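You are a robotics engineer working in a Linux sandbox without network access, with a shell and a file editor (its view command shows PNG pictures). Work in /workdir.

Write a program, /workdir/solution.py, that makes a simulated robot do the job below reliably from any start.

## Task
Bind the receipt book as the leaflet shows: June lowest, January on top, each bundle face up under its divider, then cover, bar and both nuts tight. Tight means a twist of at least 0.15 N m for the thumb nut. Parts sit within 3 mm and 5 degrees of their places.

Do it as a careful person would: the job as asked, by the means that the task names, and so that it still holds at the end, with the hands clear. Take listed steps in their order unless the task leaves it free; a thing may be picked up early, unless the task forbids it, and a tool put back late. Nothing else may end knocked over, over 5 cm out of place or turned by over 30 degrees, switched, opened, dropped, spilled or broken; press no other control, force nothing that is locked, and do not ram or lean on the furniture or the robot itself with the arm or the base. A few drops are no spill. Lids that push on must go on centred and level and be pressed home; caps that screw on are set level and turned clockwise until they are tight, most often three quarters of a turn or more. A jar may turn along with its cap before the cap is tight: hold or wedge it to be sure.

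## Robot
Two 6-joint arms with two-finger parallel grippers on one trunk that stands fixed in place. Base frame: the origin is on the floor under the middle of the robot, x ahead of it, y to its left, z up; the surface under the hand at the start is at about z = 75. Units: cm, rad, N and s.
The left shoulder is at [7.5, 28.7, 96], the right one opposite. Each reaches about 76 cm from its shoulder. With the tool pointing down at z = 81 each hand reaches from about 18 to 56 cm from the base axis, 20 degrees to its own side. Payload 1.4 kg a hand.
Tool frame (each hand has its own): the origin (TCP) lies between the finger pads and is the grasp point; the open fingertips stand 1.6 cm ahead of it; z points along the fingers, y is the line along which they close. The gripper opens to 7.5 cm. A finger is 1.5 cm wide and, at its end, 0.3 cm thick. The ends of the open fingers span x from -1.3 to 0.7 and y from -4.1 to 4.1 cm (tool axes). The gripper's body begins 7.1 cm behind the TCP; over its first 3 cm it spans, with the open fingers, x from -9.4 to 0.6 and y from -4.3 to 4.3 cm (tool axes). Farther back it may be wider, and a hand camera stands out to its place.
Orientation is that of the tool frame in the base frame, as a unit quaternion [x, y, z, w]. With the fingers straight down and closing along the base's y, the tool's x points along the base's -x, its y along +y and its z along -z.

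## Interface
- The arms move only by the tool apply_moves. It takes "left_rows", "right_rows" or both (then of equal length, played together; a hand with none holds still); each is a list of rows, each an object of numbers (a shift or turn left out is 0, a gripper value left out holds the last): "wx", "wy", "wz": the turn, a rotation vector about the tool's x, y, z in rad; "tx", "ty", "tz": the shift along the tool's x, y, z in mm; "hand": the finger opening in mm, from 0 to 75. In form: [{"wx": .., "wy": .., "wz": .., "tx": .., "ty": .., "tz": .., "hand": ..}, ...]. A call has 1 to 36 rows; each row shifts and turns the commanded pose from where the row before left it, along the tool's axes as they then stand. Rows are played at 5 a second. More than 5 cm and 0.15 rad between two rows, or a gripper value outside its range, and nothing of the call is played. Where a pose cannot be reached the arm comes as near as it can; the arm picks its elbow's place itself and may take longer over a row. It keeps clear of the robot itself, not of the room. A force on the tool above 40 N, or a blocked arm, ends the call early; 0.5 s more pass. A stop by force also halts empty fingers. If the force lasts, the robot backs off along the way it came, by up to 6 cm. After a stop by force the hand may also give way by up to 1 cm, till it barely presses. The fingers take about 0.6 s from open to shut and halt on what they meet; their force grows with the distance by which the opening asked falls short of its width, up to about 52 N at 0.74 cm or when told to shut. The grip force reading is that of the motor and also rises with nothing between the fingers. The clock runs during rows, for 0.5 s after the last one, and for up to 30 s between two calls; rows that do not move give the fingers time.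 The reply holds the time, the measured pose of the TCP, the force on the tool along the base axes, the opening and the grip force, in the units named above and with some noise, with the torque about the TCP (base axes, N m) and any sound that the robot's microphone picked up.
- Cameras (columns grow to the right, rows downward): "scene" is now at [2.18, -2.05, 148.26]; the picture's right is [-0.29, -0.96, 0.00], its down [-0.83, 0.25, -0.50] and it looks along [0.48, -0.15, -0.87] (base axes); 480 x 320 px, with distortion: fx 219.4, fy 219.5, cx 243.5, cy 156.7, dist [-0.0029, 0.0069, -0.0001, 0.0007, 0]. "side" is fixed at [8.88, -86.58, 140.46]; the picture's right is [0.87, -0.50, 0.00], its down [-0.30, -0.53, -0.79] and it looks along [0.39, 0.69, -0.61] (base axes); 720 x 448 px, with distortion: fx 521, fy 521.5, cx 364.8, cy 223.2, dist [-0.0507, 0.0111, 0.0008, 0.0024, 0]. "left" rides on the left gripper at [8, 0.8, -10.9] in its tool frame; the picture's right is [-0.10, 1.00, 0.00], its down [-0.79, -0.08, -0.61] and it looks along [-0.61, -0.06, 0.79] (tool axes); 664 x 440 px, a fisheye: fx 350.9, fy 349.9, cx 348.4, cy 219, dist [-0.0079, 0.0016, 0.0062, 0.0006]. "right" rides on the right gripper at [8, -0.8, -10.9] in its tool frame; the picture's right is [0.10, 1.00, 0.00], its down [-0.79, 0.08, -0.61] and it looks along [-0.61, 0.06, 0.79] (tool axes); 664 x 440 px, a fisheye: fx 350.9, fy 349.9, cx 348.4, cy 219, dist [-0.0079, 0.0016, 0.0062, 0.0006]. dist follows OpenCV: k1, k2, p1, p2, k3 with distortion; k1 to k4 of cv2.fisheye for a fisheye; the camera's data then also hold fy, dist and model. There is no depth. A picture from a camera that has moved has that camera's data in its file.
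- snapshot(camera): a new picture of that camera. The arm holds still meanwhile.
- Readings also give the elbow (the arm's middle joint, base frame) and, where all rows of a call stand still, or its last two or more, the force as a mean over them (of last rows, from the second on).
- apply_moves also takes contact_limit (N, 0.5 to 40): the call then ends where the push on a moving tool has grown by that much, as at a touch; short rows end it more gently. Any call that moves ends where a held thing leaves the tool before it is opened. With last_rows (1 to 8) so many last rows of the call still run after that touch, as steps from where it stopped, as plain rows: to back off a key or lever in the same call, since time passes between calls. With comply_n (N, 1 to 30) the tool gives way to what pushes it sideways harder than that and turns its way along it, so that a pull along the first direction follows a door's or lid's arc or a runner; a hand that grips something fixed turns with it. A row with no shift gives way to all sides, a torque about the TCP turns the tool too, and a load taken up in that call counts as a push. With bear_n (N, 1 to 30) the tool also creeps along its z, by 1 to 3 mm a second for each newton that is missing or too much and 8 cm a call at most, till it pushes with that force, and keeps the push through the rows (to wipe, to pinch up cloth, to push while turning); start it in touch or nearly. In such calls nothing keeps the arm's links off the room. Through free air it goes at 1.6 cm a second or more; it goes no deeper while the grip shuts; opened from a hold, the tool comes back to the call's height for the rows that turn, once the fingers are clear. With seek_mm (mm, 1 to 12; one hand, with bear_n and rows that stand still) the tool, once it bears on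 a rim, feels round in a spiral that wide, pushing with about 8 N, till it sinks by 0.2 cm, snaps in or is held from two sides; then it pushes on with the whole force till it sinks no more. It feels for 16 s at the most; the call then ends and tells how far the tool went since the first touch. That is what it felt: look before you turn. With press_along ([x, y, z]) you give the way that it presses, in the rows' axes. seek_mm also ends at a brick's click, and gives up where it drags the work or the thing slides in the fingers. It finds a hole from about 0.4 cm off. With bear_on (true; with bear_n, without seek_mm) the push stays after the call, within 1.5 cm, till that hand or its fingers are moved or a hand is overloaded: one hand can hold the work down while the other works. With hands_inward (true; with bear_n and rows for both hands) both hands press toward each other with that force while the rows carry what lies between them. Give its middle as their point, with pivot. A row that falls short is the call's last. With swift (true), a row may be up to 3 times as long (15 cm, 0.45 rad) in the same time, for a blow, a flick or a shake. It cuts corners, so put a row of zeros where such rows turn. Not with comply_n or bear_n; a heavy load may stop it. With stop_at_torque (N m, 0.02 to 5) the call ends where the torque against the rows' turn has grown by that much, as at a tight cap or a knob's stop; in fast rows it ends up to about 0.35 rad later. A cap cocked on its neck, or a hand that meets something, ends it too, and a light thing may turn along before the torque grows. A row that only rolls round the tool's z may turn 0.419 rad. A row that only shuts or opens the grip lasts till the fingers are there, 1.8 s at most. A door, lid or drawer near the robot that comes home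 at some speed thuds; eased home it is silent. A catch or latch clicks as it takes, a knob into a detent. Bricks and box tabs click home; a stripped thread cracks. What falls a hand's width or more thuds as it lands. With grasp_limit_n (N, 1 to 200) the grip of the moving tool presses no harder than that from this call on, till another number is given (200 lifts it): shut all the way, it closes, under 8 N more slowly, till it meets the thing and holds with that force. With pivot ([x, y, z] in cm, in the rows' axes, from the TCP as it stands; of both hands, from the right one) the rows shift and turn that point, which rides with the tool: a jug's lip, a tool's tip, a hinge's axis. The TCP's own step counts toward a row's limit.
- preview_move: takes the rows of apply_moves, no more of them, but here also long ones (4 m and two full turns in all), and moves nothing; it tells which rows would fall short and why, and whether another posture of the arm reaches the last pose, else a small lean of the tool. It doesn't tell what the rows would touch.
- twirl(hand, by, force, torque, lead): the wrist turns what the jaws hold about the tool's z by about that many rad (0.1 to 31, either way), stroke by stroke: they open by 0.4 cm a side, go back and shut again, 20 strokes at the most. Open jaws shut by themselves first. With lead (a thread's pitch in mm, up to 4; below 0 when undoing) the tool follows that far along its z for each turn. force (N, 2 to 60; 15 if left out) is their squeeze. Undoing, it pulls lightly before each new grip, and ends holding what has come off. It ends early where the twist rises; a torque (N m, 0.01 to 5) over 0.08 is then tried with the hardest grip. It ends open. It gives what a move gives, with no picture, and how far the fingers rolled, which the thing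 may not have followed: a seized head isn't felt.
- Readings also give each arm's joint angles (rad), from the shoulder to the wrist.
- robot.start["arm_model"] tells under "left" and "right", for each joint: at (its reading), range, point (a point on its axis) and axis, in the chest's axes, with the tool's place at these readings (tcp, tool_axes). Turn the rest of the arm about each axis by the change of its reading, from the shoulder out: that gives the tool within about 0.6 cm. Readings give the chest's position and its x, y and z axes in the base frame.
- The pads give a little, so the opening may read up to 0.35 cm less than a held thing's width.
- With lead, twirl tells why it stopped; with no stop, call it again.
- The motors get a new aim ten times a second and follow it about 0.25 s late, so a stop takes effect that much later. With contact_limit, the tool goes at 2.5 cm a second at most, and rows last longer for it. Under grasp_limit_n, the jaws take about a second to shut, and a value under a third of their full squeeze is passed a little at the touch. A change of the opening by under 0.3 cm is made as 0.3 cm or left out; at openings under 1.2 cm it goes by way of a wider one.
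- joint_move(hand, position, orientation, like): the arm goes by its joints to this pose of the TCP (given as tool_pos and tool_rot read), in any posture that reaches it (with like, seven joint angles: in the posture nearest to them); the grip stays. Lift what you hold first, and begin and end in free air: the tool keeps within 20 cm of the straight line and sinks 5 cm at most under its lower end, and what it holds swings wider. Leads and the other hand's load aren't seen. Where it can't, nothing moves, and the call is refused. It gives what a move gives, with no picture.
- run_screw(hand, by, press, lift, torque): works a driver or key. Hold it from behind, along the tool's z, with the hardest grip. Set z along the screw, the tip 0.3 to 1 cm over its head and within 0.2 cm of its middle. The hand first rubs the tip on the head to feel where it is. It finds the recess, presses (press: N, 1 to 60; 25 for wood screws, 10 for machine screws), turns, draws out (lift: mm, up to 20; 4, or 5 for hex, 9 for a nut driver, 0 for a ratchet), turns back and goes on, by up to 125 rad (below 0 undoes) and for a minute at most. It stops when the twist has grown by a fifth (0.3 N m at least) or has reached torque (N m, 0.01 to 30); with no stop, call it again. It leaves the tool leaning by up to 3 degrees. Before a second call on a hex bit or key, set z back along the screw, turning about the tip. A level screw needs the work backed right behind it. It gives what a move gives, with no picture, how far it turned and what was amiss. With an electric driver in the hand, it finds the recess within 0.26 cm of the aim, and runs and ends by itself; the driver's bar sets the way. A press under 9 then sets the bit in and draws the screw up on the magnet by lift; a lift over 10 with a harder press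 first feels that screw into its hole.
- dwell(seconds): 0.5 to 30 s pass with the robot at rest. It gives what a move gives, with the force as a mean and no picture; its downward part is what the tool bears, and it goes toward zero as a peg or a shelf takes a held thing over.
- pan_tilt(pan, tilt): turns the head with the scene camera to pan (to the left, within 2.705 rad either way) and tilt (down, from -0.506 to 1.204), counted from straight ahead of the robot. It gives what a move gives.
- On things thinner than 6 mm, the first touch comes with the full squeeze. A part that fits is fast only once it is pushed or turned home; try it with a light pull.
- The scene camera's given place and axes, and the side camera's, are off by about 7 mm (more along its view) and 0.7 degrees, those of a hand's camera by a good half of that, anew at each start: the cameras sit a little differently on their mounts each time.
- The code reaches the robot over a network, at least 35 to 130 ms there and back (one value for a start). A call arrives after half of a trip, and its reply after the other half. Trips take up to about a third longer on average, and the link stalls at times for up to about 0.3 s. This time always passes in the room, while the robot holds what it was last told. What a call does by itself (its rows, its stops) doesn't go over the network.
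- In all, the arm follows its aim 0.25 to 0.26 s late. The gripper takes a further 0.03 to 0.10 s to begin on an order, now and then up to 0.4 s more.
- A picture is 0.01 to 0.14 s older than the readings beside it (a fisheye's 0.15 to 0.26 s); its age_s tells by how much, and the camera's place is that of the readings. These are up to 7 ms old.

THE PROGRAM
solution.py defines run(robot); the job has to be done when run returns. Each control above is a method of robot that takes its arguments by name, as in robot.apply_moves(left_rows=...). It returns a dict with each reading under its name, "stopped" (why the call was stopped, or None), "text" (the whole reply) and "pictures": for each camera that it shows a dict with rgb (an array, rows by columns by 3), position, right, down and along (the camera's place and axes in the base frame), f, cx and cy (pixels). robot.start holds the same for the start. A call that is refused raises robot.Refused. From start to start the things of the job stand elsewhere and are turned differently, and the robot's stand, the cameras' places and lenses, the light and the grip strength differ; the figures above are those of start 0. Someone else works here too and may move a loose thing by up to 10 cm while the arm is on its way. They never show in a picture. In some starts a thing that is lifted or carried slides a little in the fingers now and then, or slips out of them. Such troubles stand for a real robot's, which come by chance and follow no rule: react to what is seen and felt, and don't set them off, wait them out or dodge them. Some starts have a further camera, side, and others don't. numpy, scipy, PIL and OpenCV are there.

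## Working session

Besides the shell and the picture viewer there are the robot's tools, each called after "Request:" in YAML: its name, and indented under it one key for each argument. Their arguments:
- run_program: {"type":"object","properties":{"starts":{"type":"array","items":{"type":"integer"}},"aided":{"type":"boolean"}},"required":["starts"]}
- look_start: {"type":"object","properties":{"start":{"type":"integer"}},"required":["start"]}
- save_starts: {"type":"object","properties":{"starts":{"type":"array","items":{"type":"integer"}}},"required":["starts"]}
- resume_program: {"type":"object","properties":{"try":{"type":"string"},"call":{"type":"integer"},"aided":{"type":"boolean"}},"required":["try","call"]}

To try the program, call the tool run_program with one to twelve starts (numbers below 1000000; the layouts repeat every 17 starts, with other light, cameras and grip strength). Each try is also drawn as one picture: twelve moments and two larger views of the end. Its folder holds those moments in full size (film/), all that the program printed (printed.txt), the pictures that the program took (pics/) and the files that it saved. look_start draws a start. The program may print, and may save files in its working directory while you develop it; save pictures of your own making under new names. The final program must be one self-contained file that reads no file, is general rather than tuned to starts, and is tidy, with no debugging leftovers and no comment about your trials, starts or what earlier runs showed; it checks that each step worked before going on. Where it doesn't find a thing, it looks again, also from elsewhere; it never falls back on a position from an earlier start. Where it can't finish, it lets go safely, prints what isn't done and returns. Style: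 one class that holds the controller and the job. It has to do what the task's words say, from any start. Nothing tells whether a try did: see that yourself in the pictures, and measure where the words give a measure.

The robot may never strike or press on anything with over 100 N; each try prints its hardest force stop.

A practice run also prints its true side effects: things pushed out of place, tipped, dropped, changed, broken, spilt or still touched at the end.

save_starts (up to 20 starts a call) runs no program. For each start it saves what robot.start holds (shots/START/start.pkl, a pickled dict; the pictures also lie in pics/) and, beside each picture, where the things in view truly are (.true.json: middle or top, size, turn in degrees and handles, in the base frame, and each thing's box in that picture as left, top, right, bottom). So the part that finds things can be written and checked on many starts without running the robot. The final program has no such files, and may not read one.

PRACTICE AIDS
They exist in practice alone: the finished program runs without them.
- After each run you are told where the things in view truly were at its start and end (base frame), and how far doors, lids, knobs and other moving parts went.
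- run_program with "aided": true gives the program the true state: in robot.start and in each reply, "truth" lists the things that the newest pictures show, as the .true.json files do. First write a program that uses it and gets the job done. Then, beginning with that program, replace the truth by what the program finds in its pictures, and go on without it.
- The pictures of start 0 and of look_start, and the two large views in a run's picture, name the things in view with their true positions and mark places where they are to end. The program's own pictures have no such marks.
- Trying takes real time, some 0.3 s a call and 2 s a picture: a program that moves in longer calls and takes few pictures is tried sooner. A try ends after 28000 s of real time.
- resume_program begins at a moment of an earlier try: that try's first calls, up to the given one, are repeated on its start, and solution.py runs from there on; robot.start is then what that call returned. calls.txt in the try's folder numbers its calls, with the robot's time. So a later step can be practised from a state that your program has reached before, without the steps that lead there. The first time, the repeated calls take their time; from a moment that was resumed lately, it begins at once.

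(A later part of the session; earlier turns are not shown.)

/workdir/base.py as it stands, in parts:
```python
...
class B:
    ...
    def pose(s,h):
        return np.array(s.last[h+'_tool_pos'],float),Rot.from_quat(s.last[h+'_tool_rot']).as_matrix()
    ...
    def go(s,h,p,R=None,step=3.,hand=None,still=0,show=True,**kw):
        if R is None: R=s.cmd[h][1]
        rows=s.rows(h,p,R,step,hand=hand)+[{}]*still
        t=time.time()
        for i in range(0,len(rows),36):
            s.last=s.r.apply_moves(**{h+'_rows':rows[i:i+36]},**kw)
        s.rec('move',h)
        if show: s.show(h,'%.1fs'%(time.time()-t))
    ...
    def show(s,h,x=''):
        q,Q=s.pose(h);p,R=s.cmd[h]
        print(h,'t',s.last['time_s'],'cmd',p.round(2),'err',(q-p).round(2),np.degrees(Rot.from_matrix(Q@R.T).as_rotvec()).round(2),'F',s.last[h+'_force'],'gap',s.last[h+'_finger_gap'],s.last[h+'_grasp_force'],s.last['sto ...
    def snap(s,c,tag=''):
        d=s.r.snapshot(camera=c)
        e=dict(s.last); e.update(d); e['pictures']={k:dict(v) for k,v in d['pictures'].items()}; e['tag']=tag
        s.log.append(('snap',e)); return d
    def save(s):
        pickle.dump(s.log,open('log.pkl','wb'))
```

```bash
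cd /workdir; ls -R runs/002_start3 | head -70; cut -c1-400 runs/002_start3/printed.txt | head -60; cat runs/002_start3/calls.txt | cut -c1-200 | head -12
```

```text
runs/002_start3:
calls.txt
film
film.png
log.pkl
pics
printed.txt
solution.py

runs/002_start3/film:
00_0s.png
01_5s.png
02_5s.png
03_11s.png
04_11s.png
05_18s.png
06_18s.png
07_26s.png
08_26s.png
09_33s.png
10_33s.png
11_37s.png

runs/002_start3/pics:
000_left.json
000_left.png
000_right.json
000_right.png
000_scene.json
000_scene.png
000_side.json
000_side.png
003_left.json
003_left.png
005_left.json
005_left.png
008_left.json
008_left.png
010_left.json
010_left.png
014_left.json
014_left.png
017_left.json
017_left.png
020_left.json
020_left.png
023_left.json
023_left.png
027_right.json
027_right.png
029_right.json
029_right.png
032_right.json
032_right.png
/workdir/runs/002_start3 ['.link', 'solution.py', 'printed.txt', 'pics'] 2 3.13.15 (main, Aug  5 2026, 12:25:43) [GCC 15.3.0]
right t 1.2 cmd [ 30. -30. 100.] err [ 0.17  0.08 -0.02] [ 0.    0.34 -0.23] F [0.5, -0.5, -0.4] gap 7.51 0.1 None 0.8s
dict_keys(['stopped', 'text', 'time_s', 'left_tool_pos', 'left_tool_rot', 'left_force', 'left_ft_torque', 'left_finger_gap', 'left_grasp_force', 'left_joint angles', 'left_elbow', 'right_tool_pos', 'right_tool_rot', 'right_force', 'right_ft_torque', 'right_finger_gap', 'right_grasp_force', 'right_joint angles', 'right_elbow', "right joints allow a turn about the tool's z of", 'chest position', 'ch
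time_s: 1.2
left_tool_pos: [26.02, 8.11, 102.1]
left_tool_rot: [0.002, 1.0, -0.003, -0.001]
left_force: [-0.1, 0.8, 0.0]
left_ft_torque: [0.04, -0.01, 0.0]
left_finger_gap: 7.51
left_grasp_force: 0.1
left_joint angles: [0.728, 0.225, 0.0, 1.41, 1.503, 1.566, 0.726]
left_elbow: [11.91, 24.69, 121.71]
right_tool_pos: [30.17, -29.92, 99.98]
right_tool_rot: [0.002, 1.0, 0.0, -0.003]
right_force: [0.5, -0.5, -0.4]
right_ft_torque: [-0.02, 0.05, 0.01]
right_finger_gap: 7.51
right_grasp_force: 0.1
right_joint angles: [0.003, 0.058, 0.0, 1.689, 1.4, 1.571, 0.007]
right_elbow: [9.5, -30.0, 122.41]
right joints allow a turn about the tool's z of: [2.094, -2.094]
chest position: [-0.02, 0.0, 96.01]
chest axes: [[1.0, 0.0, 0.0], [0.0, 1.0, 0.0], [0.0, 0.0, 1.0]]
head pan, tilt: [-0.099, 1.077]
left t 3.0 cmd [40. -5. 92.] err [-4.03  3.79  2.88] [-0.46 -0.11 -0.11] F [-1.3, 2.1, -0.5] gap 7.51 0.0 None 1.1s
0.9787819385528564 dict_keys(['stopped', 'text', 'taken', 'truth', 'pictures'])
taken
[{'name': 'posted back board', 'centre': [45.5, -7.0, 79.7], 'size': [6.6, 15.0, 9.3], 'yaw': -90.0, 'tilt': 0, 'foot_top_z': [75.0, 84.3]}, {'name': 'purple receipt bundle', 'centre': [33.8, 14.3, 77.1], 'size': [5.8, 13.2, 0.9], 'yaw': -90.0, 'tilt': 0, 'foot_top_z': [76.7, 77.6]}, {'name': 'purple divider', 'centre': [49.6, -28.3, 76.8], 'size': [5.8, 14.4, 0.2], 'yaw': -90.0, 'tilt': 0, 'foot_
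left t 4.1 cmd [45.5 -5.  88. ] err [-6.9   3.81  4.9 ] [-0.69 -0.46  0.  ] F [-2.8, 3.1, -1.8] gap 7.51 0.2 None 0.6s
left t 5.2 cmd [41.5 -5.  87.5] err [-6.56  3.96  4.54] [-0.46 -0.11 -0.11] F [1.7, -2.1, 0.6] gap 7.51 0.0 None 0.6s
left t 7.5 cmd [37. -5. 84.] err [-6.81  3.87  4.53] [-0.3   0.1   0.11] F [0.4, -1.1, -0.1] gap 7.51 0.1 None 1.3s
left t 9.0 cmd [37. -5. 95.] err [-6.87  3.93  4.19] [-0.05  0.1   0.1 ] F [-0.4, 0.9, -0.7] gap 7.51 0.1 None 0.9s
left t 11.2 cmd [58. -3. 90.] err [-7.13  4.03  4.58] [-0.5  -0.18 -0.12] F [-1.8, 0.9, 0.2] gap 7.51 0.2 None 1.3s
left t 13.7 cmd [40. 10. 95.] err [-7.18  3.66  4.13] [-0.11 -0.15 -0.02] F [-0.3, 1.3, -1.2] gap 7.51 0.0 None 1.4s
left t 16.1 cmd [37. 31. 81.] err [-6.7   3.59  4.55] [-0.11 -0.57  0.23] F [0.9, 0.2, 0.6] gap 7.51 0.1 None 1.3s
left t 18.0 cmd [34.  14.3 82. ] err [-6.83  3.69  4.4 ] [-0.69 -0.46  0.11] F [-0.1, 1.0, -0.7] gap 7.51 0.1 None 1.0s
left t 19.5 cmd [34. 25. 85.] err [-6.89  3.71  4.22] [-0.34  0.11  0.23] F [-0.9, 0.1, -0.9] gap 7.51 0.0 None 0.8s
left t 22.7 cmd [34. 36. 80.] err [-6.9   2.83  4.67] [2.03 1.84 5.48] F [-0.4, -1.4, 0.6] gap 7.51 0.2 None 1.8s
left t 26.0 cmd [ 30.  30. 100.] err [-5.32  2.39  3.17] [-0.57 -0.46  0.57] F [-0.2, -0.2, 0.0] gap 7.51 0.1 None 1.8s
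right t 28.2 cmd [ 33.8 -45.   82. ] err [-0.26  0.08  0.18] [-0.23  0.46  0.  ] F [-1.8, 0.1, 0.2] gap 7.51 0.1 None 1.4s
right t 30.1 cmd [ 33.8 -28.3  82. ] err [-0.15 -0.06 -0.03] [0.   0.34 0.  ] F [0.1, 0.0, -0.7] gap 7.51 0.1 None 1.1s
right t 33.5 cmd [ 45.5 -16.   86. ] err [-0.06 -0.21  0.12] [-0.3  -0.13 -0.38] F [-2.7, 0.3, -0.7] gap 7.51 0.0 None 2.0s
right t 36.8 cmd [ 30. -30. 100.] err [-0.02  0.   -0.31] [0.34 0.34 0.57] F [-0.2, -0.7, -0.8] gap 7.51 0.1 None 2.1s
1 1.2 s apply_moves
2 3.0 s apply_moves
3 3.1 s snapshot
4 4.1 s apply_moves
5 4.2 s snapshot
6 5.2 s apply_moves
7 5.3 s snapshot
8 7.5 s apply_moves
9 7.6 s snapshot
10 9.0 s apply_moves
11 11.2 s apply_moves
12 11.3 s snapshot
```

```bash
cd /workdir; python3 -c "
import pickle
L=pickle.load(open('runs/002_start3/log.pkl','rb'))
for t,d in L:
    if t=='move':
        print(d['time_s'],[l for l in d['text'].split('\n') if not any(l.startswith(k) for k in ('time_s','left_','right_','chest','head'))], d[d['hand']+'_joint angles'])
print(L[2][1].keys())
"; cat > tools/mont.py <<'E'
import sys
from PIL import Image, ImageDraw
out=sys.argv[1]; nc=int(sys.argv[2]); sc=float(sys.argv[3]); fs=sys.argv[4:]
ims=[Image.open(f).convert('RGB') for f in fs]
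w=int(max(i.width for i in ims)*sc);h=int(max(i.height for i in ims)*sc)
W=Image.new('RGB',(w*nc,h*((len(ims)+nc-1)//nc)))
for k,(i,f) in enumerate(zip(ims,fs)):
    i=i.resize((int(i.width*sc),int(i.height*sc)),Image.LANCZOS); ImageDraw.Draw(i).text((3,3),f.split('/')[-1],fill=(255,255,0))
    W.paste(i,(w*(k%nc),h*(k//nc)))
W.save(out)
E
python3 tools/mont.py v/a.png 3 0.9 runs/002_start3/pics/0{03,10,14,17,20,23,27,29,32}*.png
```

```text
1.2 ["right joints allow a turn about the tool's z of: [2.094, -2.094]"] [0.003, 0.058, 0.0, 1.689, 1.4, 1.571, 0.007]
3.0 ['left hand out of reach, approached as far as the arm can: row 6 (row 6: joint 4 at its end (1 is at the shoulder); short by 0.7 cm and 0.0 rad)', "left joints allow a turn about the tool's z of: [0.0, -1.222]"] [0.735, 0.836, 0.0, 0.768, 1.532, 1.566, 0.731]
4.1 ['left hand out of reach, approached as far as the arm can: row 2 (row 2: joint 4 at its end (1 is at the shoulder); short by 1.2 cm and 0.0 rad)', "left joints allow a turn about the tool's z of: [0.0, -1.222]"] [0.698, 0.946, 0.0, 0.646, 1.536, 1.566, 0.698]
5.2 ["left joints allow a turn about the tool's z of: [2.967, -1.222]"] [0.749, 0.761, 0.0, 1.011, 1.363, 1.567, 0.747]
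7.5 ["left joints allow a turn about the tool's z of: [3.142, -1.047]"] [1.14, 0.264, 0.0, 2.056, 0.36, 2.337, 0.955]
9.0 ["left joints allow a turn about the tool's z of: [3.142, -1.047]"] [1.141, 0.141, 0.0, 1.759, 0.78, 2.339, 0.951]
11.2 ["left joints allow a turn about the tool's z of: [2.269, -1.745]"] [0.78, 0.483, 0.0, 2.005, -0.677, 2.334, 0.176]
13.7 ["left joints allow a turn about the tool's z of: [2.793, -1.571]"] [0.574, 0.024, 0.0, 1.751, 1.066, 1.758, 0.545]
16.1 ["left joints allow a turn about the tool's z of: [1.92, -2.269]"] [-0.161, 0.183, 0.0, 2.138, 0.81, 1.567, -0.157]
18.0 ["left joints allow a turn about the tool's z of: [2.618, -1.571]"] [0.435, 0.136, 0.0, 2.157, 0.836, 1.564, 0.438]
19.5 ["left joints allow a turn about the tool's z of: [2.269, -2.094]"] [0.045, 0.003, 0.0, 2.18, 0.96, 1.566, 0.049]
22.7 ['left hand out of reach, approached as far as the arm can: row 13 (row 13: joint 6 at its end (1 is at the shoulder); short by 1.0 cm and 0.105 rad)', "left joints allow a turn about the tool's z of: [0.0, -3.491]"] [-0.663, 0.175, 0.0, 2.246, 1.03, 0.981, -2.049]
26.0 ['left hand out of reach, approached as far as the arm can: row 13 (row 13: joint 4 at its end (1 is at the shoulder); short by 1.4 cm and 0.105 rad)', "left joints allow a turn about the tool's z of: [0.698, -0.873]"] [-0.113, -0.138, 0.0, 1.747, 1.527, 1.56, -0.103]
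28.2 ["right joints allow a turn about the tool's z of: [2.618, -1.571]"] [-0.435, 0.473, 0.0, 1.897, 0.778, 1.578, -0.433]
30.1 ["right joints allow a turn about the tool's z of: [2.094, -2.094]"] [0.051, 0.374, 0.0, 2.054, 0.719, 1.571, 0.051]
33.5 ["right joints allow a turn about the tool's z of: [3.316, -0.873]"] [0.241, 0.496, 0.0, 1.691, 0.721, 1.103, -1.094]
36.8 ["right joints allow a turn about the tool's z of: [2.094, -2.094]"] [-0.003, 0.049, 0.0, 1.709, 1.389, 1.564, -0.012]
dict_keys(['stopped', 'text', 'time_s', 'left_tool_pos', 'left_tool_rot', 'left_force', 'left_ft_torque', 'left_finger_gap', 'left_grasp_force', 'left_joint angles', 'left_elbow', 'left hand out of reach, approached as far as the arm can', 'right_tool_pos', 'right_tool_rot', 'right_force', 'right_ft_torque', 'right_finger_gap', 'right_grasp_force', 'right_joint angles', 'right_elbow', "left joints allow a turn about the tool's z of", 'chest position', 'chest axes', 'head pan, tilt', 'truth', 'cmd', 'hand'])
```

View /workdir/v/a.png

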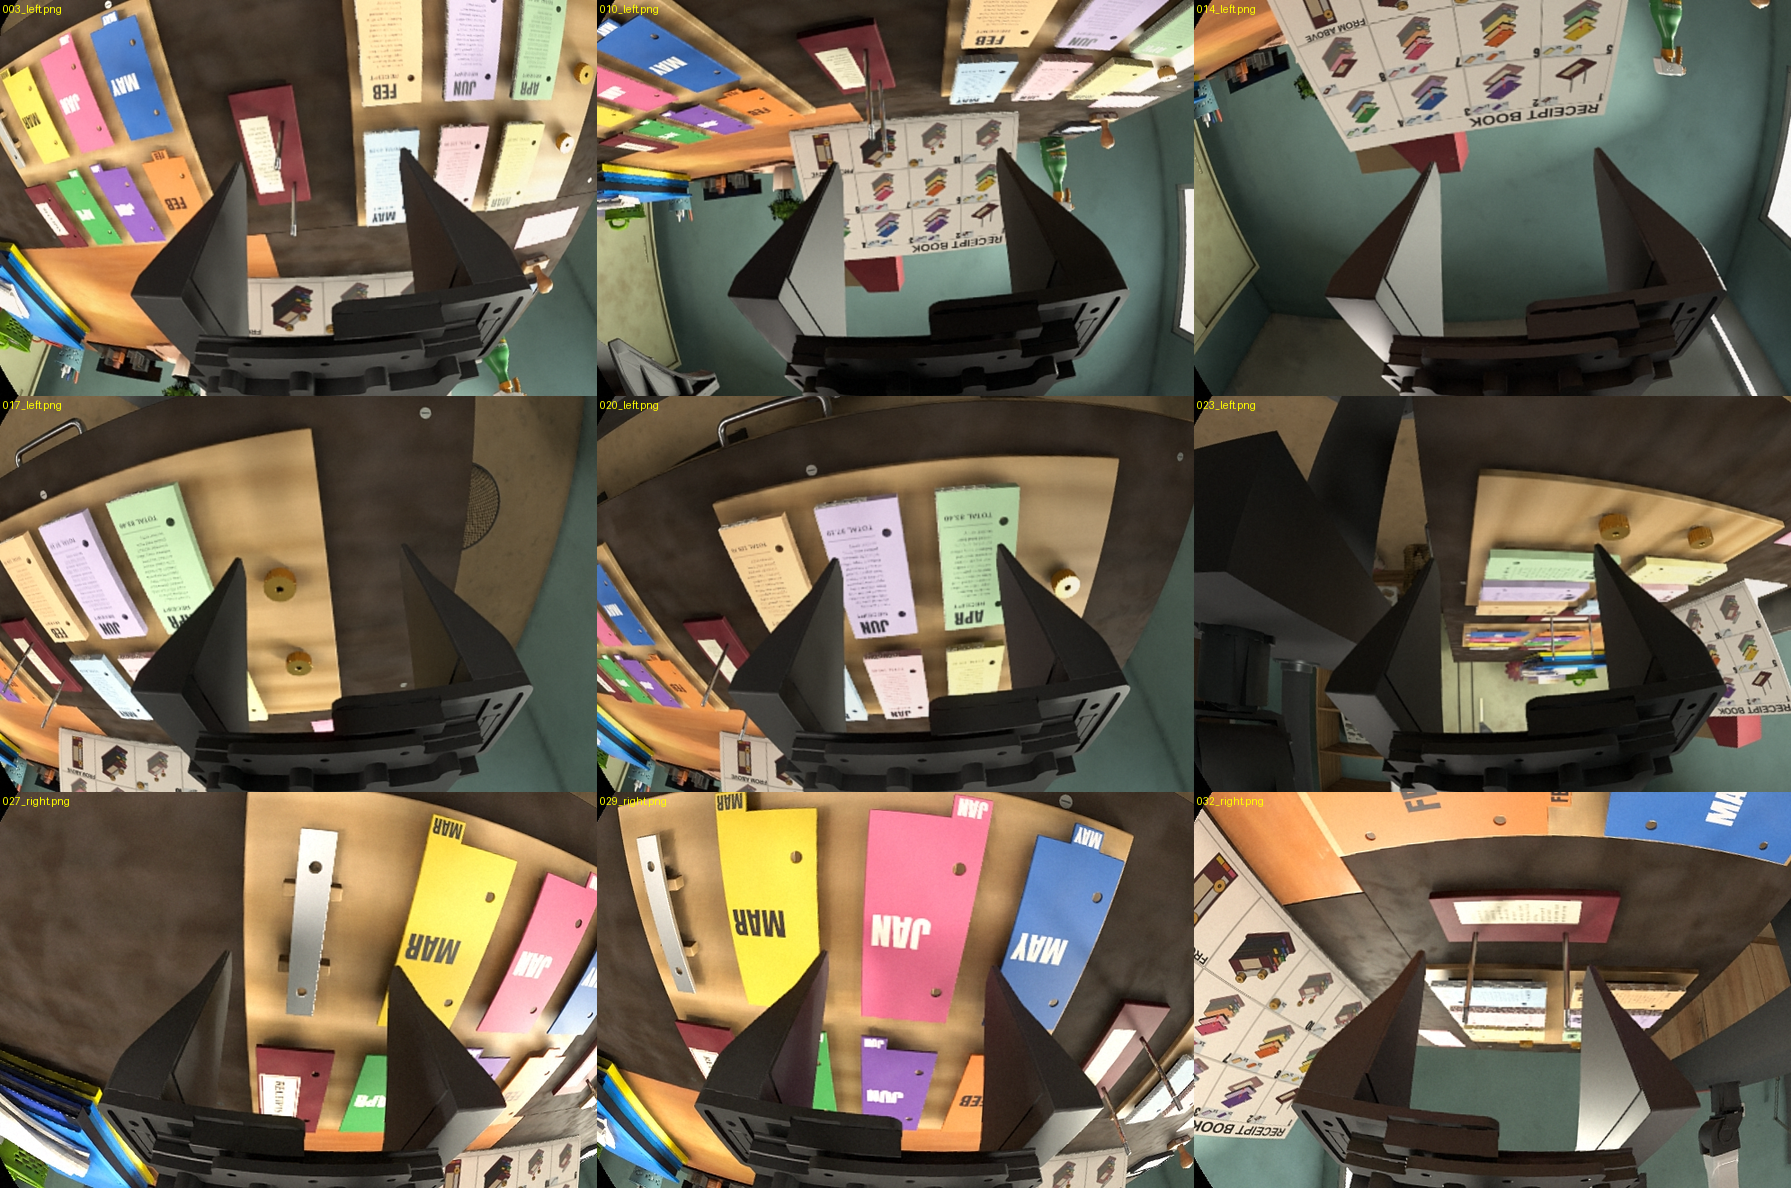

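```bash
cd /workdir; cat > kin.py <<'E'
import numpy as np, pickle
from scipy.spatial.transform import Rotation as Rot
DOWN=np.diag([-1.,1,-1])
def ori(yaw=0,pitch=0,roll=0):
    return Rot.from_euler('ZYX',[yaw,pitch,roll],degrees=True).as_matrix()@DOWN
def rv(w): return Rot.from_rotvec(w).as_matrix()
def lg(R): return Rot.from_matrix(R).as_rotvec()
J=[0,1,3,4,5,6]
class Arm:
    def __init__(s,start,h):
        m=start['arm_model'][h]; c=np.array(start['chest position']); A=np.array(start['chest axes']).T
        s.at=np.array(m['at'])[J]; s.rng=np.array(m['range'])[J]
        s.pt=np.array(m['point'])[J]@A.T+c; s.ax=np.array(m['axis'])[J]@A.T; s.ax/=np.linalg.norm(s.ax,axis=1)[:,None]
        s.tcp=A@np.array(m['tcp'])+c; s.R=A@Rot.from_matrix(np.array(m['tool_axes']).T).as_matrix()
    def fk(s,q,full=False):
        R=np.eye(3);t=np.zeros(3);P=[];X=[]
        for i in range(6):
            P.append(R@s.pt[i]+t);X.append(R@s.ax[i])
            Q=rv(s.ax[i]*(q[i]-s.at[i])); t=t+R@(s.pt[i]-Q@s.pt[i]); R=R@Q
        p=R@s.tcp+t
        if full: return p,R@s.R,np.array(P),np.array(X)
        return p,R@s.R
    def ik(s,p,R,q=None,margin=0.0):
        if q is None:
            d=np.array(p)-s.pt[0]; a=np.arctan2(d[1],d[0])*s.ax[0][2]
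            q=np.array([a,0.5,1.6,0.9,1.57,a])
        for it in range(60):
            a,Q,P,X=s.fk(q,True)
            e=np.r_[p-a,20*lg(R@Q.T)]
            if np.linalg.norm(e)<1e-3: break
            Jm=np.c_[np.cross(X,a-P),20*X].T
            dq=np.linalg.solve(Jm.T@Jm+0.3*np.eye(6),Jm.T@e); dq*=min(1,0.3/np.abs(dq).max())
            q=np.clip(q+dq,s.rng[:,0]+margin,s.rng[:,1]-margin)
        return q,np.linalg.norm(e)
E
cat > tools/reach.py <<'E'
import sys; sys.path.insert(0,'.')
from kin import *
st=pickle.load(open('shots/3/start.pkl','rb'))
L=pickle.load(open('runs/002_start3/log.pkl','rb'))
A={h:Arm(st,h) for h in('left','right')}
for t,d in L[:12]:
    if t=='move':
        h=d['hand'];p,R=A[h].fk(np.array(d[h+'_joint angles'])[J]); print((p-d[h+'_tool_pos']).round(2),np.degrees(lg(R@Rot.from_quat(d[h+'_tool_rot']).as_matrix().T)).round(2))
a=A['left']
p,R,P,X=a.fk(np.array([0,0,np.pi/2,np.pi/2,np.pi/2,0]),True); print(P.round(2),X.round(3),p.round(2),R.round(3))
for z in (77.5,82,86,88,92):
    row=[]
    for pit in (0,-10,-20,-30,-45):
        r=30
        while a.ik(np.array([6+r+1,30,z]),ori(0,pit),margin=0.03)[1]<0.01: r+=1
        row.append(r)
    print(z,row)
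for bx,by in [(50.5,-17),(50.5,-12),(45.5,-17),(40.5,-12),(45.5,-7),(40.5,-7),(45.5,-2),(40.5,-2),(35.5,-2),(45.5,3),(40.5,3)]:
    o=[]
    for h in A:
        for nm,p in(('board',(bx,by,87)),('farpost',(bx+4,by+2,87))):
            for pit in range(0,91,2):
                q,e=A[h].ik(np.array(p),ori(0,-pit),margin=0.03)
                if e<0.01 and q[2]>0.5: break
            o.append(f'{h} {nm} {pit}')
    print(bx,by,o)
E
python3 tools/reach.py
```

```text
[-0.03  0.02 -0.01] [-0.02 -0.03 -0.  ]
[-0.02  0.04 -0.03] [ 0.05  0.07 -0.12]
[-0.02  0.04 -0.04] [-0.01  0.04 -0.01]
[-0.03 -0.03  0.03] [ 0.05 -0.01 -0.01]
[-0.06 -0.02 -0.04] [ 0.03  0.08 -0.03]
[-0.04  0.01  0.02] [-0.01 -0.01 -0.18]
[-0.04 -0.02  0.05] [0.03 0.09 0.06]
[[  5.99  30.    91.92]
 [  7.98  30.    96.01]
 [  7.99  29.99 122.41]
 [ 32.49  29.99 128.41]
 [ 36.44  29.99 121.  ]
 [ 32.49  29.99 117.48]] [[ 0.  0. -1.]
 [ 0.  1.  0.]
 [ 0.  1.  0.]
 [ 0.  1.  0.]
 [ 1. -0. -0.]
 [ 0. -0.  1.]] [ 28.09  29.99 104.38] [[-1.  0. -0.]
 [ 0.  1.  0.]
 [ 0.  0. -1.]]
77.5 [48, 53, 57, 61, 67]
82 [48, 52, 56, 61, 67]
86 [47, 51, 55, 60, 66]
88 [46, 50, 55, 59, 66]
92 [43, 49, 53, 58, 64]
50.5 -17 ['left board 58', 'left farpost 60', 'right board 0', 'right farpost 12']
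50.5 -12 ['left board 44', 'left farpost 48', 'right board 4', 'right farpost 16']
45.5 -17 ['left board 50', 'left farpost 50', 'right board 0', 'right farpost 0']
40.5 -12 ['left board 24', 'left farpost 28', 'right board 0', 'right farpost 0']
45.5 -7 ['left board 22', 'left farpost 26', 'right board 0', 'right farpost 10']
40.5 -7 ['left board 10', 'left farpost 16', 'right board 0', 'right farpost 0']
45.5 -2 ['left board 12', 'left farpost 18', 'right board 4', 'right farpost 18']
40.5 -2 ['left board 0', 'left farpost 6', 'right board 0', 'right farpost 6']
35.5 -2 ['left board 0', 'left farpost 0', 'right board 0', 'right farpost 0']
45.5 3 ['left board 2', 'left farpost 10', 'right board 14', 'right farpost 26']
40.5 3 ['left board 0', 'left farpost 0', 'right board 2', 'right farpost 16']
```

```bash
cd /workdir
cat base.py > solution.py; cat >> solution.py <<'E'
def tr(b,n):
    for t in b.last.get('truth',[]):
        if n in t['name']: print('    ',t)
def run(robot):
    b=B(robot)
    b.go('left',[25,25,95],ori())
    b.go('right',[28,-10,93],ori())
    b.go('right',[35.5,-1,88],ori()); b.snap('right')
    b.go('right',[35.5,-0.1,81],ori()); b.snap('right')
    b.go('right',[31.5,-0.1,80],ori()); b.snap('right')
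    b.go('right',[31.5,-0.1,80],ori(0,-30)); b.snap('right')
    b.go('right',[32.5,-0.1,81],ori(0,-45)); b.snap('right')
    b.go('right',[31.0,-0.1,79],ori()); b.snap('right')
    b.go('right',[31.0,-0.1,79],hand=0,still=6,grasp_limit_n=15); b.snap('right'); tr(b,'board')
    b.go('right',[29,-0.1,79],step=0.3,contact_limit=20); b.snap('right'); b.last=robot.dwell(seconds=0.5); b.show('right'); tr(b,'board')
    b.cmd['right']=b.pose('right')
    b.go('right',b.cmd['right'][0],hand=75,still=4)
    b.go('right',[30,-1,90],ori())
    b.go('right',[23.8,-23.3,85],ori()); b.snap('right')
    b.go('right',[23.8,-23.3,80],ori()); b.snap('right')
    b.go('right',[23.8,-23.3,77.8],step=0.3,contact_limit=8); b.snap('right')
    for f in (3,6,10,20,40):
        b.go('right',b.cmd['right'][0],hand=0,still=6,grasp_limit_n=f); b.snap('right');  tr(b,'pink div')
    b.go('right',b.cmd['right'][0],hand=75,still=4)
    b.go('right',[23.8,-23.3,90],ori())
    b.save()
E
```

```text
(no output)
```

Request:
run_program:
  starts: [7]
  aided: true

```text
start 7: the program ran to its end; ended at 49 s after 39 calls; force stops 0; side effects: none; picture: runs/003_start7/film.png
truly, at the start (base frame, cm): posted back board middle [35.5, -2.0, 79.7], turned -90.0 degrees; purple receipt bundle middle [23.6, 18.7, 77.1], turned -90.0 degrees; purple divider middle [39.6, -23.3, 76.8], turned -90.0 degrees; blue receipt bundle middle [39.9, 10.2, 77.1], turned -90.0 degrees; blue divider middle [23.2, -14.9, 76.8], turned -90.0 degrees; green receipt bundle middle [23.6, 27.1, 77.1], turned -90.0 degrees; green divider middle [39.6, -31.7, 76.8], turned -90.0 degrees; yellow receipt bundle middle [40.0, 27.0, 77.1], turned -90.0 degrees; yellow divider middle [23.2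, -31.7, 76.8], turned -90.0 degrees; orange receipt bundle middle [23.5, 10.3, 77.1], turned -90.0 degrees; orange divider middle [39.6, -14.9, 76.8], turned -90.0 degrees; pink receipt bundle middle [40.0, 18.6, 77.1], turned -90.0 degrees; pink divider middle [23.2, -23.3, 76.8], turned -90.0 degrees; book cover middle [40.2, -40.1, 76.9], turned -90.0 degrees; press bar middle [23.8, -40.1, 76.9], turned -90.0 degrees; thumb nut middle [26.9, 35.5, 76.6], turned -90.0 degrees
truly, at the end (base frame, cm): posted back board middle [34.6, -2.8, 79.7], turned -91.0 degrees; purple receipt bundle middle [23.6, 18.7, 77.1], turned -90.0 degrees; purple divider middle [39.6, -23.3, 76.8], turned -90.0 degrees; blue receipt bundle middle [39.9, 10.2, 77.1], turned -90.0 degrees; blue divider middle [23.2, -14.9, 76.8], turned -90.0 degrees; green receipt bundle middle [23.6, 27.1, 77.1], turned -90.0 degrees; green divider middle [39.6, -31.7, 76.8], turned -90.0 degrees; yellow receipt bundle middle [40.0, 27.0, 77.1], turned -90.0 degrees; yellow divider middle [23.2, -31.7, 76.8], turned -90.0 degrees; orange receipt bundle middle [23.5, 10.3, 77.1], turned -90.0 degrees; orange divider middle [39.6, -14.9, 76.8], turned -90.0 degrees; pink receipt bundle middle [40.0, 18.6, 77.1], turned -90.0 degrees; pink divider middle [23.2, -23.3, 76.8], turned -90.0 degrees; book cover middle [40.2, -40.1, 76.9], turned -90.0 degrees; press bar middle [23.8, -40.1, 76.9], turned -90.0 degrees; thumb nut middle [26.9, 35.5, 76.6], turned -90.0 degrees
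24 0.85 0.44] [2.41 8.95 0.57] F [1.9, 0.2, 3.0] gap 3.55 17.4 None 3.2s
right t 20.9 cmd [29.  -0.1 79. ] err [0.25 0.85 0.46] [2.41 8.95 0.57] F [2.5, 1.1, 2.9] gap 3.55 17.7 None 
     {'name': 'posted back board', 'centre': [34.6, -3.3, 80.0], 'size': [6.6, 15.0, 9.3], 'yaw': -91.0, 'tilt': 5, 'foot_top_z': [75.0, 84.9]}
right t 22.7 cmd [29.25  0.75 79.46] err [-0.83 -0.65 -0.15] [-1.51  1.38 -0.08] F [-0.2, -0.3, 0.1] gap 7.46 0.1 None 1.5s
right t 24.1 cmd [30. -1. 90.] err [-1.05 -0.68 -0.76] [-2.75  3.21 -0.34] F [-0.9, -1.1, -1.0] gap 7.46 0.0 None 1.4s
right t 26.3 cmd [ 23.8 -23.3  85. ] err [-0.91 -0.53  0.88] [-2.41  2.98 -0.34] F [0.8, 1.4, 0.3] gap 7.46 0.1 None 1.8s
right t 27.5 cmd [ 23.8 -23.3  80. ] err [-1.31 -0.71  1.03] [-2.29  2.29 -0.46] F [-0.2, 0.5, 1.5] gap 7.46 0.1 None 0.9s
right t 29.8 cmd [ 23.8 -23.3  77.8] err [-1.45 -0.77  1.05] [-2.41  2.52 -0.34] F [-0.8, 0.0, 0.0] gap 7.46 0.1 None 1.8s
right t 36.5 cmd [ 23.8 -23.3  77.8] err [-1.57 -0.88  0.97] [-2.41  2.63 -0.23] F [-0.4, 0.2, -1.2] gap 0.0 0.0 None 4.9s
     {'name': 'pink divider', 'centre': [23.2, -23.3, 76.8], 'size': [5.8, 14.4, 0.2], 'yaw': -90.0, 'tilt': 0, 'foot_top_z': [76.7, 76.9]}
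right t 38.6 cmd [ 23.8 -23.3  77.8] err [-1.57 -0.88  0.97] [-2.41  2.63 -0.23] F [-0.3, -1.0, -0.7] gap 0.0 0.0 None 1.4s
     {'name': 'pink divider', 'centre': [23.2, -23.3, 76.8], 'size': [5.8, 14.4, 0.2], 'yaw': -90.0, 'tilt': 0, 'foot_top_z': [76.7, 76.9]}
right t 40.7 cmd [ 23.8 -23.3  77.8] err [-1.57 -0.88  0.97] [-2.41  2.63 -0.23] F [-1.0, 0.0, -0.2] gap 0.0 0.0 None 1.4s
     {'name': 'pink divider', 'centre': [23.2, -23.3, 76.8], 'size': [5.8, 14.4, 0.2], 'yaw': -90.0, 'tilt': 0, 'foot_top_z': [76.7, 76.9]}
right t 42.8 cmd [ 23.8 -23.3  77.8] err [-1.57 -0.88  0.97] [-2.41  2.63 -0.23] F [0.0, 0.5, 0.2] gap 0.0 0.0 None 1.6s
     {'name': 'pink divider', 'centre': [23.2, -23.3, 76.8], 'size': [5.8, 14.4, 0.2], 'yaw': -90.0, 'tilt': 0, 'foot_top_z': [76.7, 76.9]}
right t 44.9 cmd [ 23.8 -23.3  77.8] err [-1.56 -0.88  0.97] [-2.41  2.63 -0.23] F [-0.3, -0.2, -0.5] gap 0.0 0.0 None 1.5s
     {'name': 'pink divider', 'centre': [23.2, -23.3, 76.8], 'size': [5.8, 14.4, 0.2], 'yaw': -90.0, 'tilt': 0, 'foot_top_z': [76.7, 76.9]}
right t 47.0 cmd [ 23.8 -23.3  77.8] err [-1.56 -0.9   0.97] [-2.29  2.63 -0.11] F [0.2, -0.5, 0.9] gap 7.46 0.0 None 1.4s
right t 48.6 cmd [ 23.8 -23.3  90. ] err [-1.12 -0.38  0.58] [-2.52  2.98  0.  ] F [-0.1, 0.1, -1.1] gap 7.46 0.0 None 1.2s
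```

```bash
cd /workdir; head -14 runs/003_start7/printed.txt | cut -c1-200; ls runs/003_start7/pics/*right.png | tr '\n' ' '; python3 tools/mont.py v/a.png 3 0.9 $(ls runs/003_start7/pics/*right.png | sed -n '2,9p;13p')
```

```text
left t 2.0 cmd [25. 25. 95.] err [-0.02 -0.19  0.07] [ 0.34  0.34 -0.11] F [1.1, -0.2, 1.6] gap 7.5 0.1 None 1.8s
right t 3.4 cmd [ 28. -10.  93.] err [ 0.09 -0.16  0.27] [ 0.23 -0.46  0.23] F [1.7, 0.2, 0.6] gap 7.5 0.1 None 1.1s
right t 5.0 cmd [35.5 -1.  88. ] err [-0.15 -0.14  0.18] [ 0.11 -0.34  0.23] F [-1.4, -2.2, -0.1] gap 7.5 0.0 None 1.3s
right t 6.3 cmd [35.5 -0.1 81. ] err [ 0.3  -0.1   0.47] [ 0.34 -0.34  0.11] F [0.3, 0.0, -0.2] gap 7.5 0.2 None 1.0s
right t 7.4 cmd [31.5 -0.1 80. ] err [ 0.17 -0.15 -0.08] [-0.34  0.23  0.11] F [0.7, 1.0, -0.5] gap 7.5 0.0 None 0.8s
right t 9.1 cmd [31.5 -0.1 80. ] err [ 0.03 -0.11 -0.1 ] [-0.17  0.45  0.19] F [0.5, 1.8, 0.4] gap 7.5 0.1 None 1.3s
right t 10.1 cmd [32.5 -0.1 81. ] err [-0.86 -0.05 -0.98] [-0.21 12.12 -0.09] F [0.4, -0.7, 0.1] gap 7.5 0.1 None 0.8s
right t 12.2 cmd [31.  -0.1 79. ] err [-1.07  0.38  0.2 ] [ 0.46 10.55  0.34] F [-1.8, -0.4, 0.1] gap 7.5 0.1 None 1.7s
right t 17.1 cmd [31.  -0.1 79. ] err [-0.58  1.12  0.33] [2.41 9.64 1.15] F [-1.0, 1.9, 3.2] gap 3.6 11.3 None 5.5s
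     {'name': 'posted back board', 'centre': [35.6, -2.8, 79.8], 'size': [6.6, 15.0, 9.3], 'yaw': -92.0, 'tilt': 2, 'foot_top_z': [75.0, 84.6]}
right t 19.7 cmd [29.  -0.1 79. ] err [0.24 0.85 0.44] [2.41 8.95 0.57] F [1.9, 0.2, 3.0] gap 3.55 17.4 None 3.2s
right t 20.9 cmd [29.  -0.1 79. ] err [0.25 0.85 0.46] [2.41 8.95 0.57] F [2.5, 1.1, 2.9] gap 3.55 17.7 None 
     {'name': 'posted back board', 'centre': [34.6, -3.3, 80.0], 'size': [6.6, 15.0, 9.3], 'yaw': -91.0, 'tilt': 5, 'foot_top_z': [75.0, 84.9]}
right t 22.7 cmd [29.25  0.75 79.46] err [-0.83 -0.65 -0.15] [-1.51  1.38 -0.08] F [-0.2, -0.3, 0.1] gap 7.46 0.1 None 1.5s
runs/003_start7/pics/000_right.png runs/003_start7/pics/004_right.png runs/003_start7/pics/007_right.png runs/003_start7/pics/009_right.png runs/003_start7/pics/011_right.png runs/003_start7/pics/014_right.png runs/003_start7/pics/016_right.png runs/003_start7/pics/019_right.png runs/003_start7/pics/021_right.png runs/003_start7/pics/027_right.png runs/003_start7/pics/029_right.png runs/003_start7/pics/032_right.png runs/003_start7/pics/035_right.png runs/003_start7/pics/037_right.png runs/003_start7/pics/039_right.png runs/003_start7/pics/042_right.png runs/003_start7/pics/044_right.png 
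```

View /workdir/v/a.png

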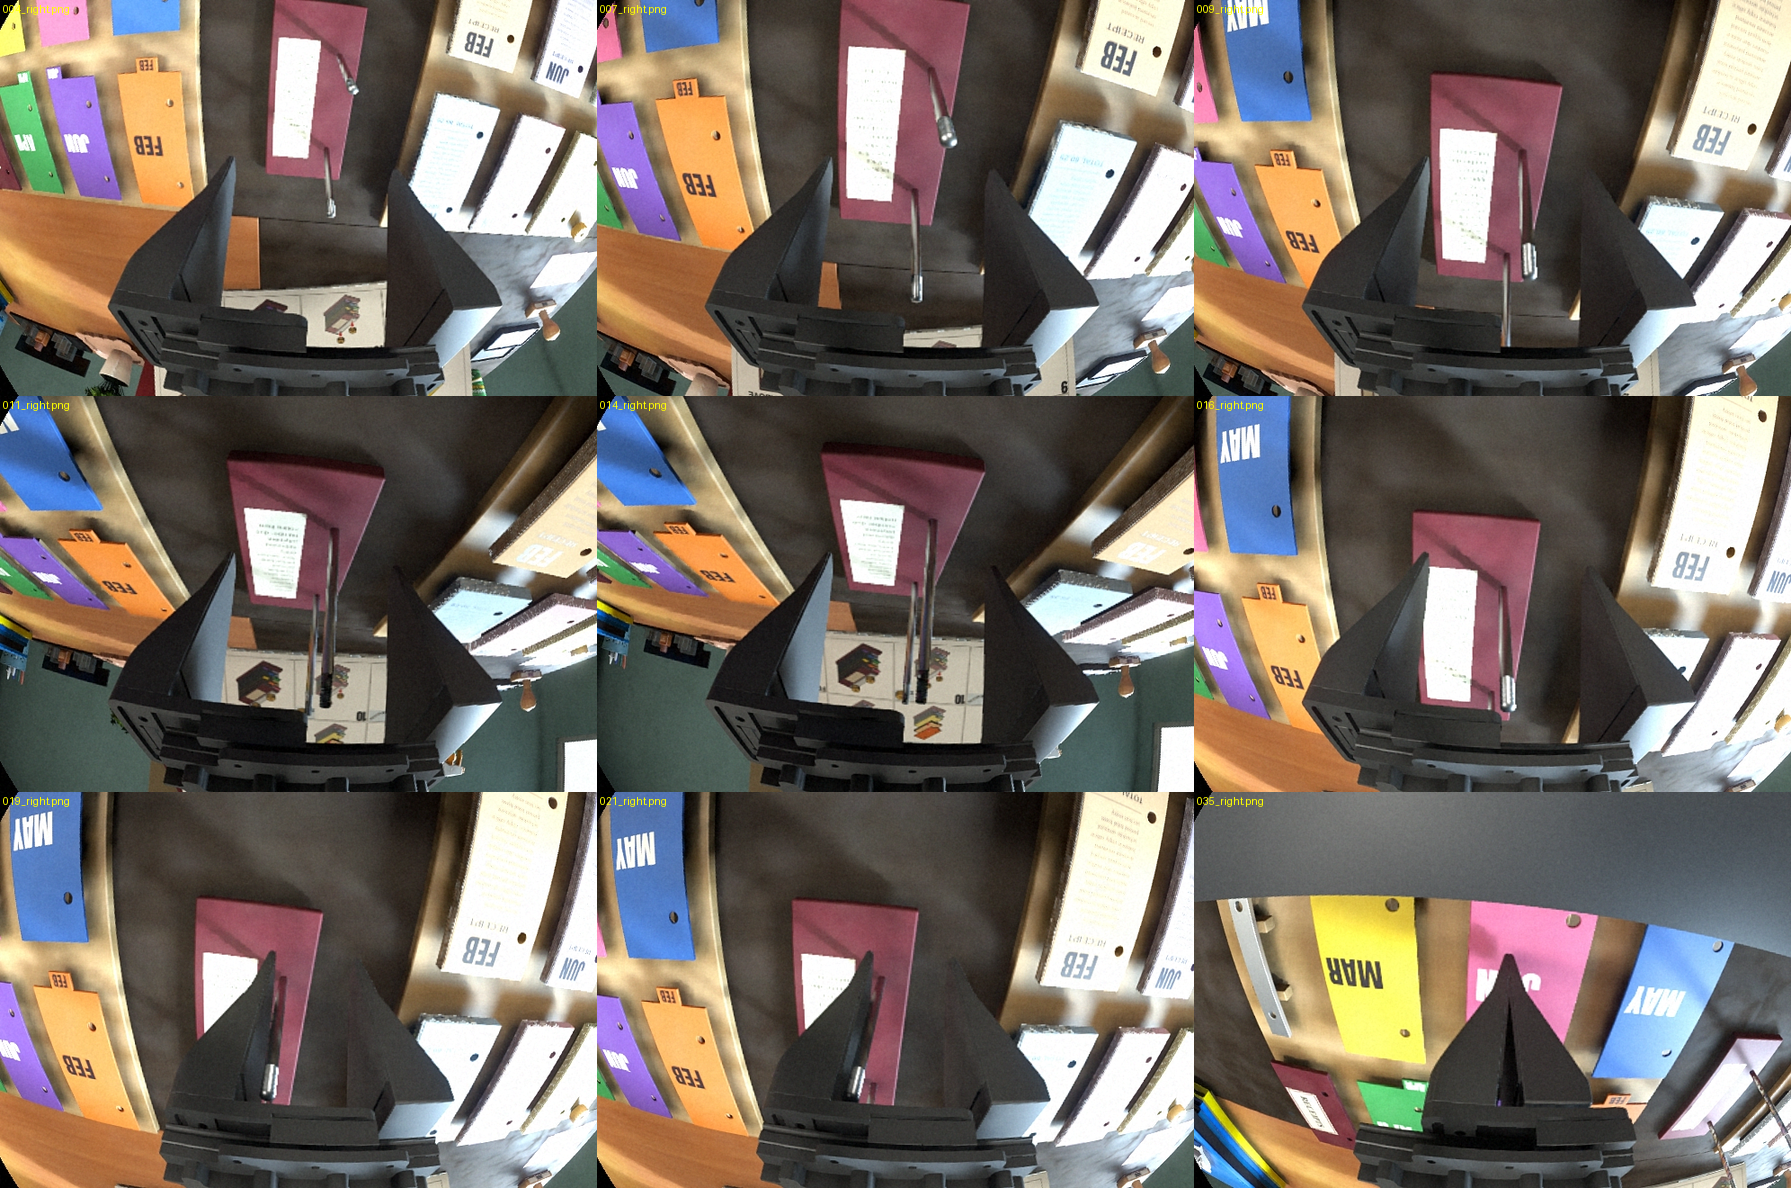

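```bash
cd /workdir; cat > tools/txt.py <<'E'
import pickle,sys
L=pickle.load(open(sys.argv[1]+'/log.pkl','rb'))
for t,d in L:
    if t=='move':
        x=[l for l in d['text'].split('\n') if not any(l.startswith(k) for k in ('time_s','left_','right_','chest','head')) and 'joints allow' not in l]
        if x: print(d['time_s'],x)
E
python3 tools/txt.py runs/003_start7; python3 -c "
from PIL import Image
W=Image.new('RGB',(1600,900))
def c(f,box,s,at):
    i=Image.open(f).crop(box); W.paste(i.resize((i.width*s,i.height*s),Image.BICUBIC),at)
p='runs/003_start7/pics/';q='runs/002_start3/pics/'
c(p+'007_right.png',(360,110,410,180),8,(0,0))
c(p+'016_right.png',(325,295,375,365),8,(400,0))
c(p+'011_right.png',(330,285,380,355),8,(800,0))
c(q+'032_right.png',(390,210,440,280),8,(1200,0))
c(q+'017_left.png',(285,185,340,235),6,(0,570))
c(q+'023_left.png',(440,120,590,180),5,(340,570))
c(q+'027_right.png',(305,55,395,120),5,(1100,570))
W.save('v/a.png')"
```

```text
10.1 ["right hand out of reach, approached as far as the arm can: row 2 (row 2: the arm would meet the robot's body; short by 0.4 cm and 0.07 rad)"]
```

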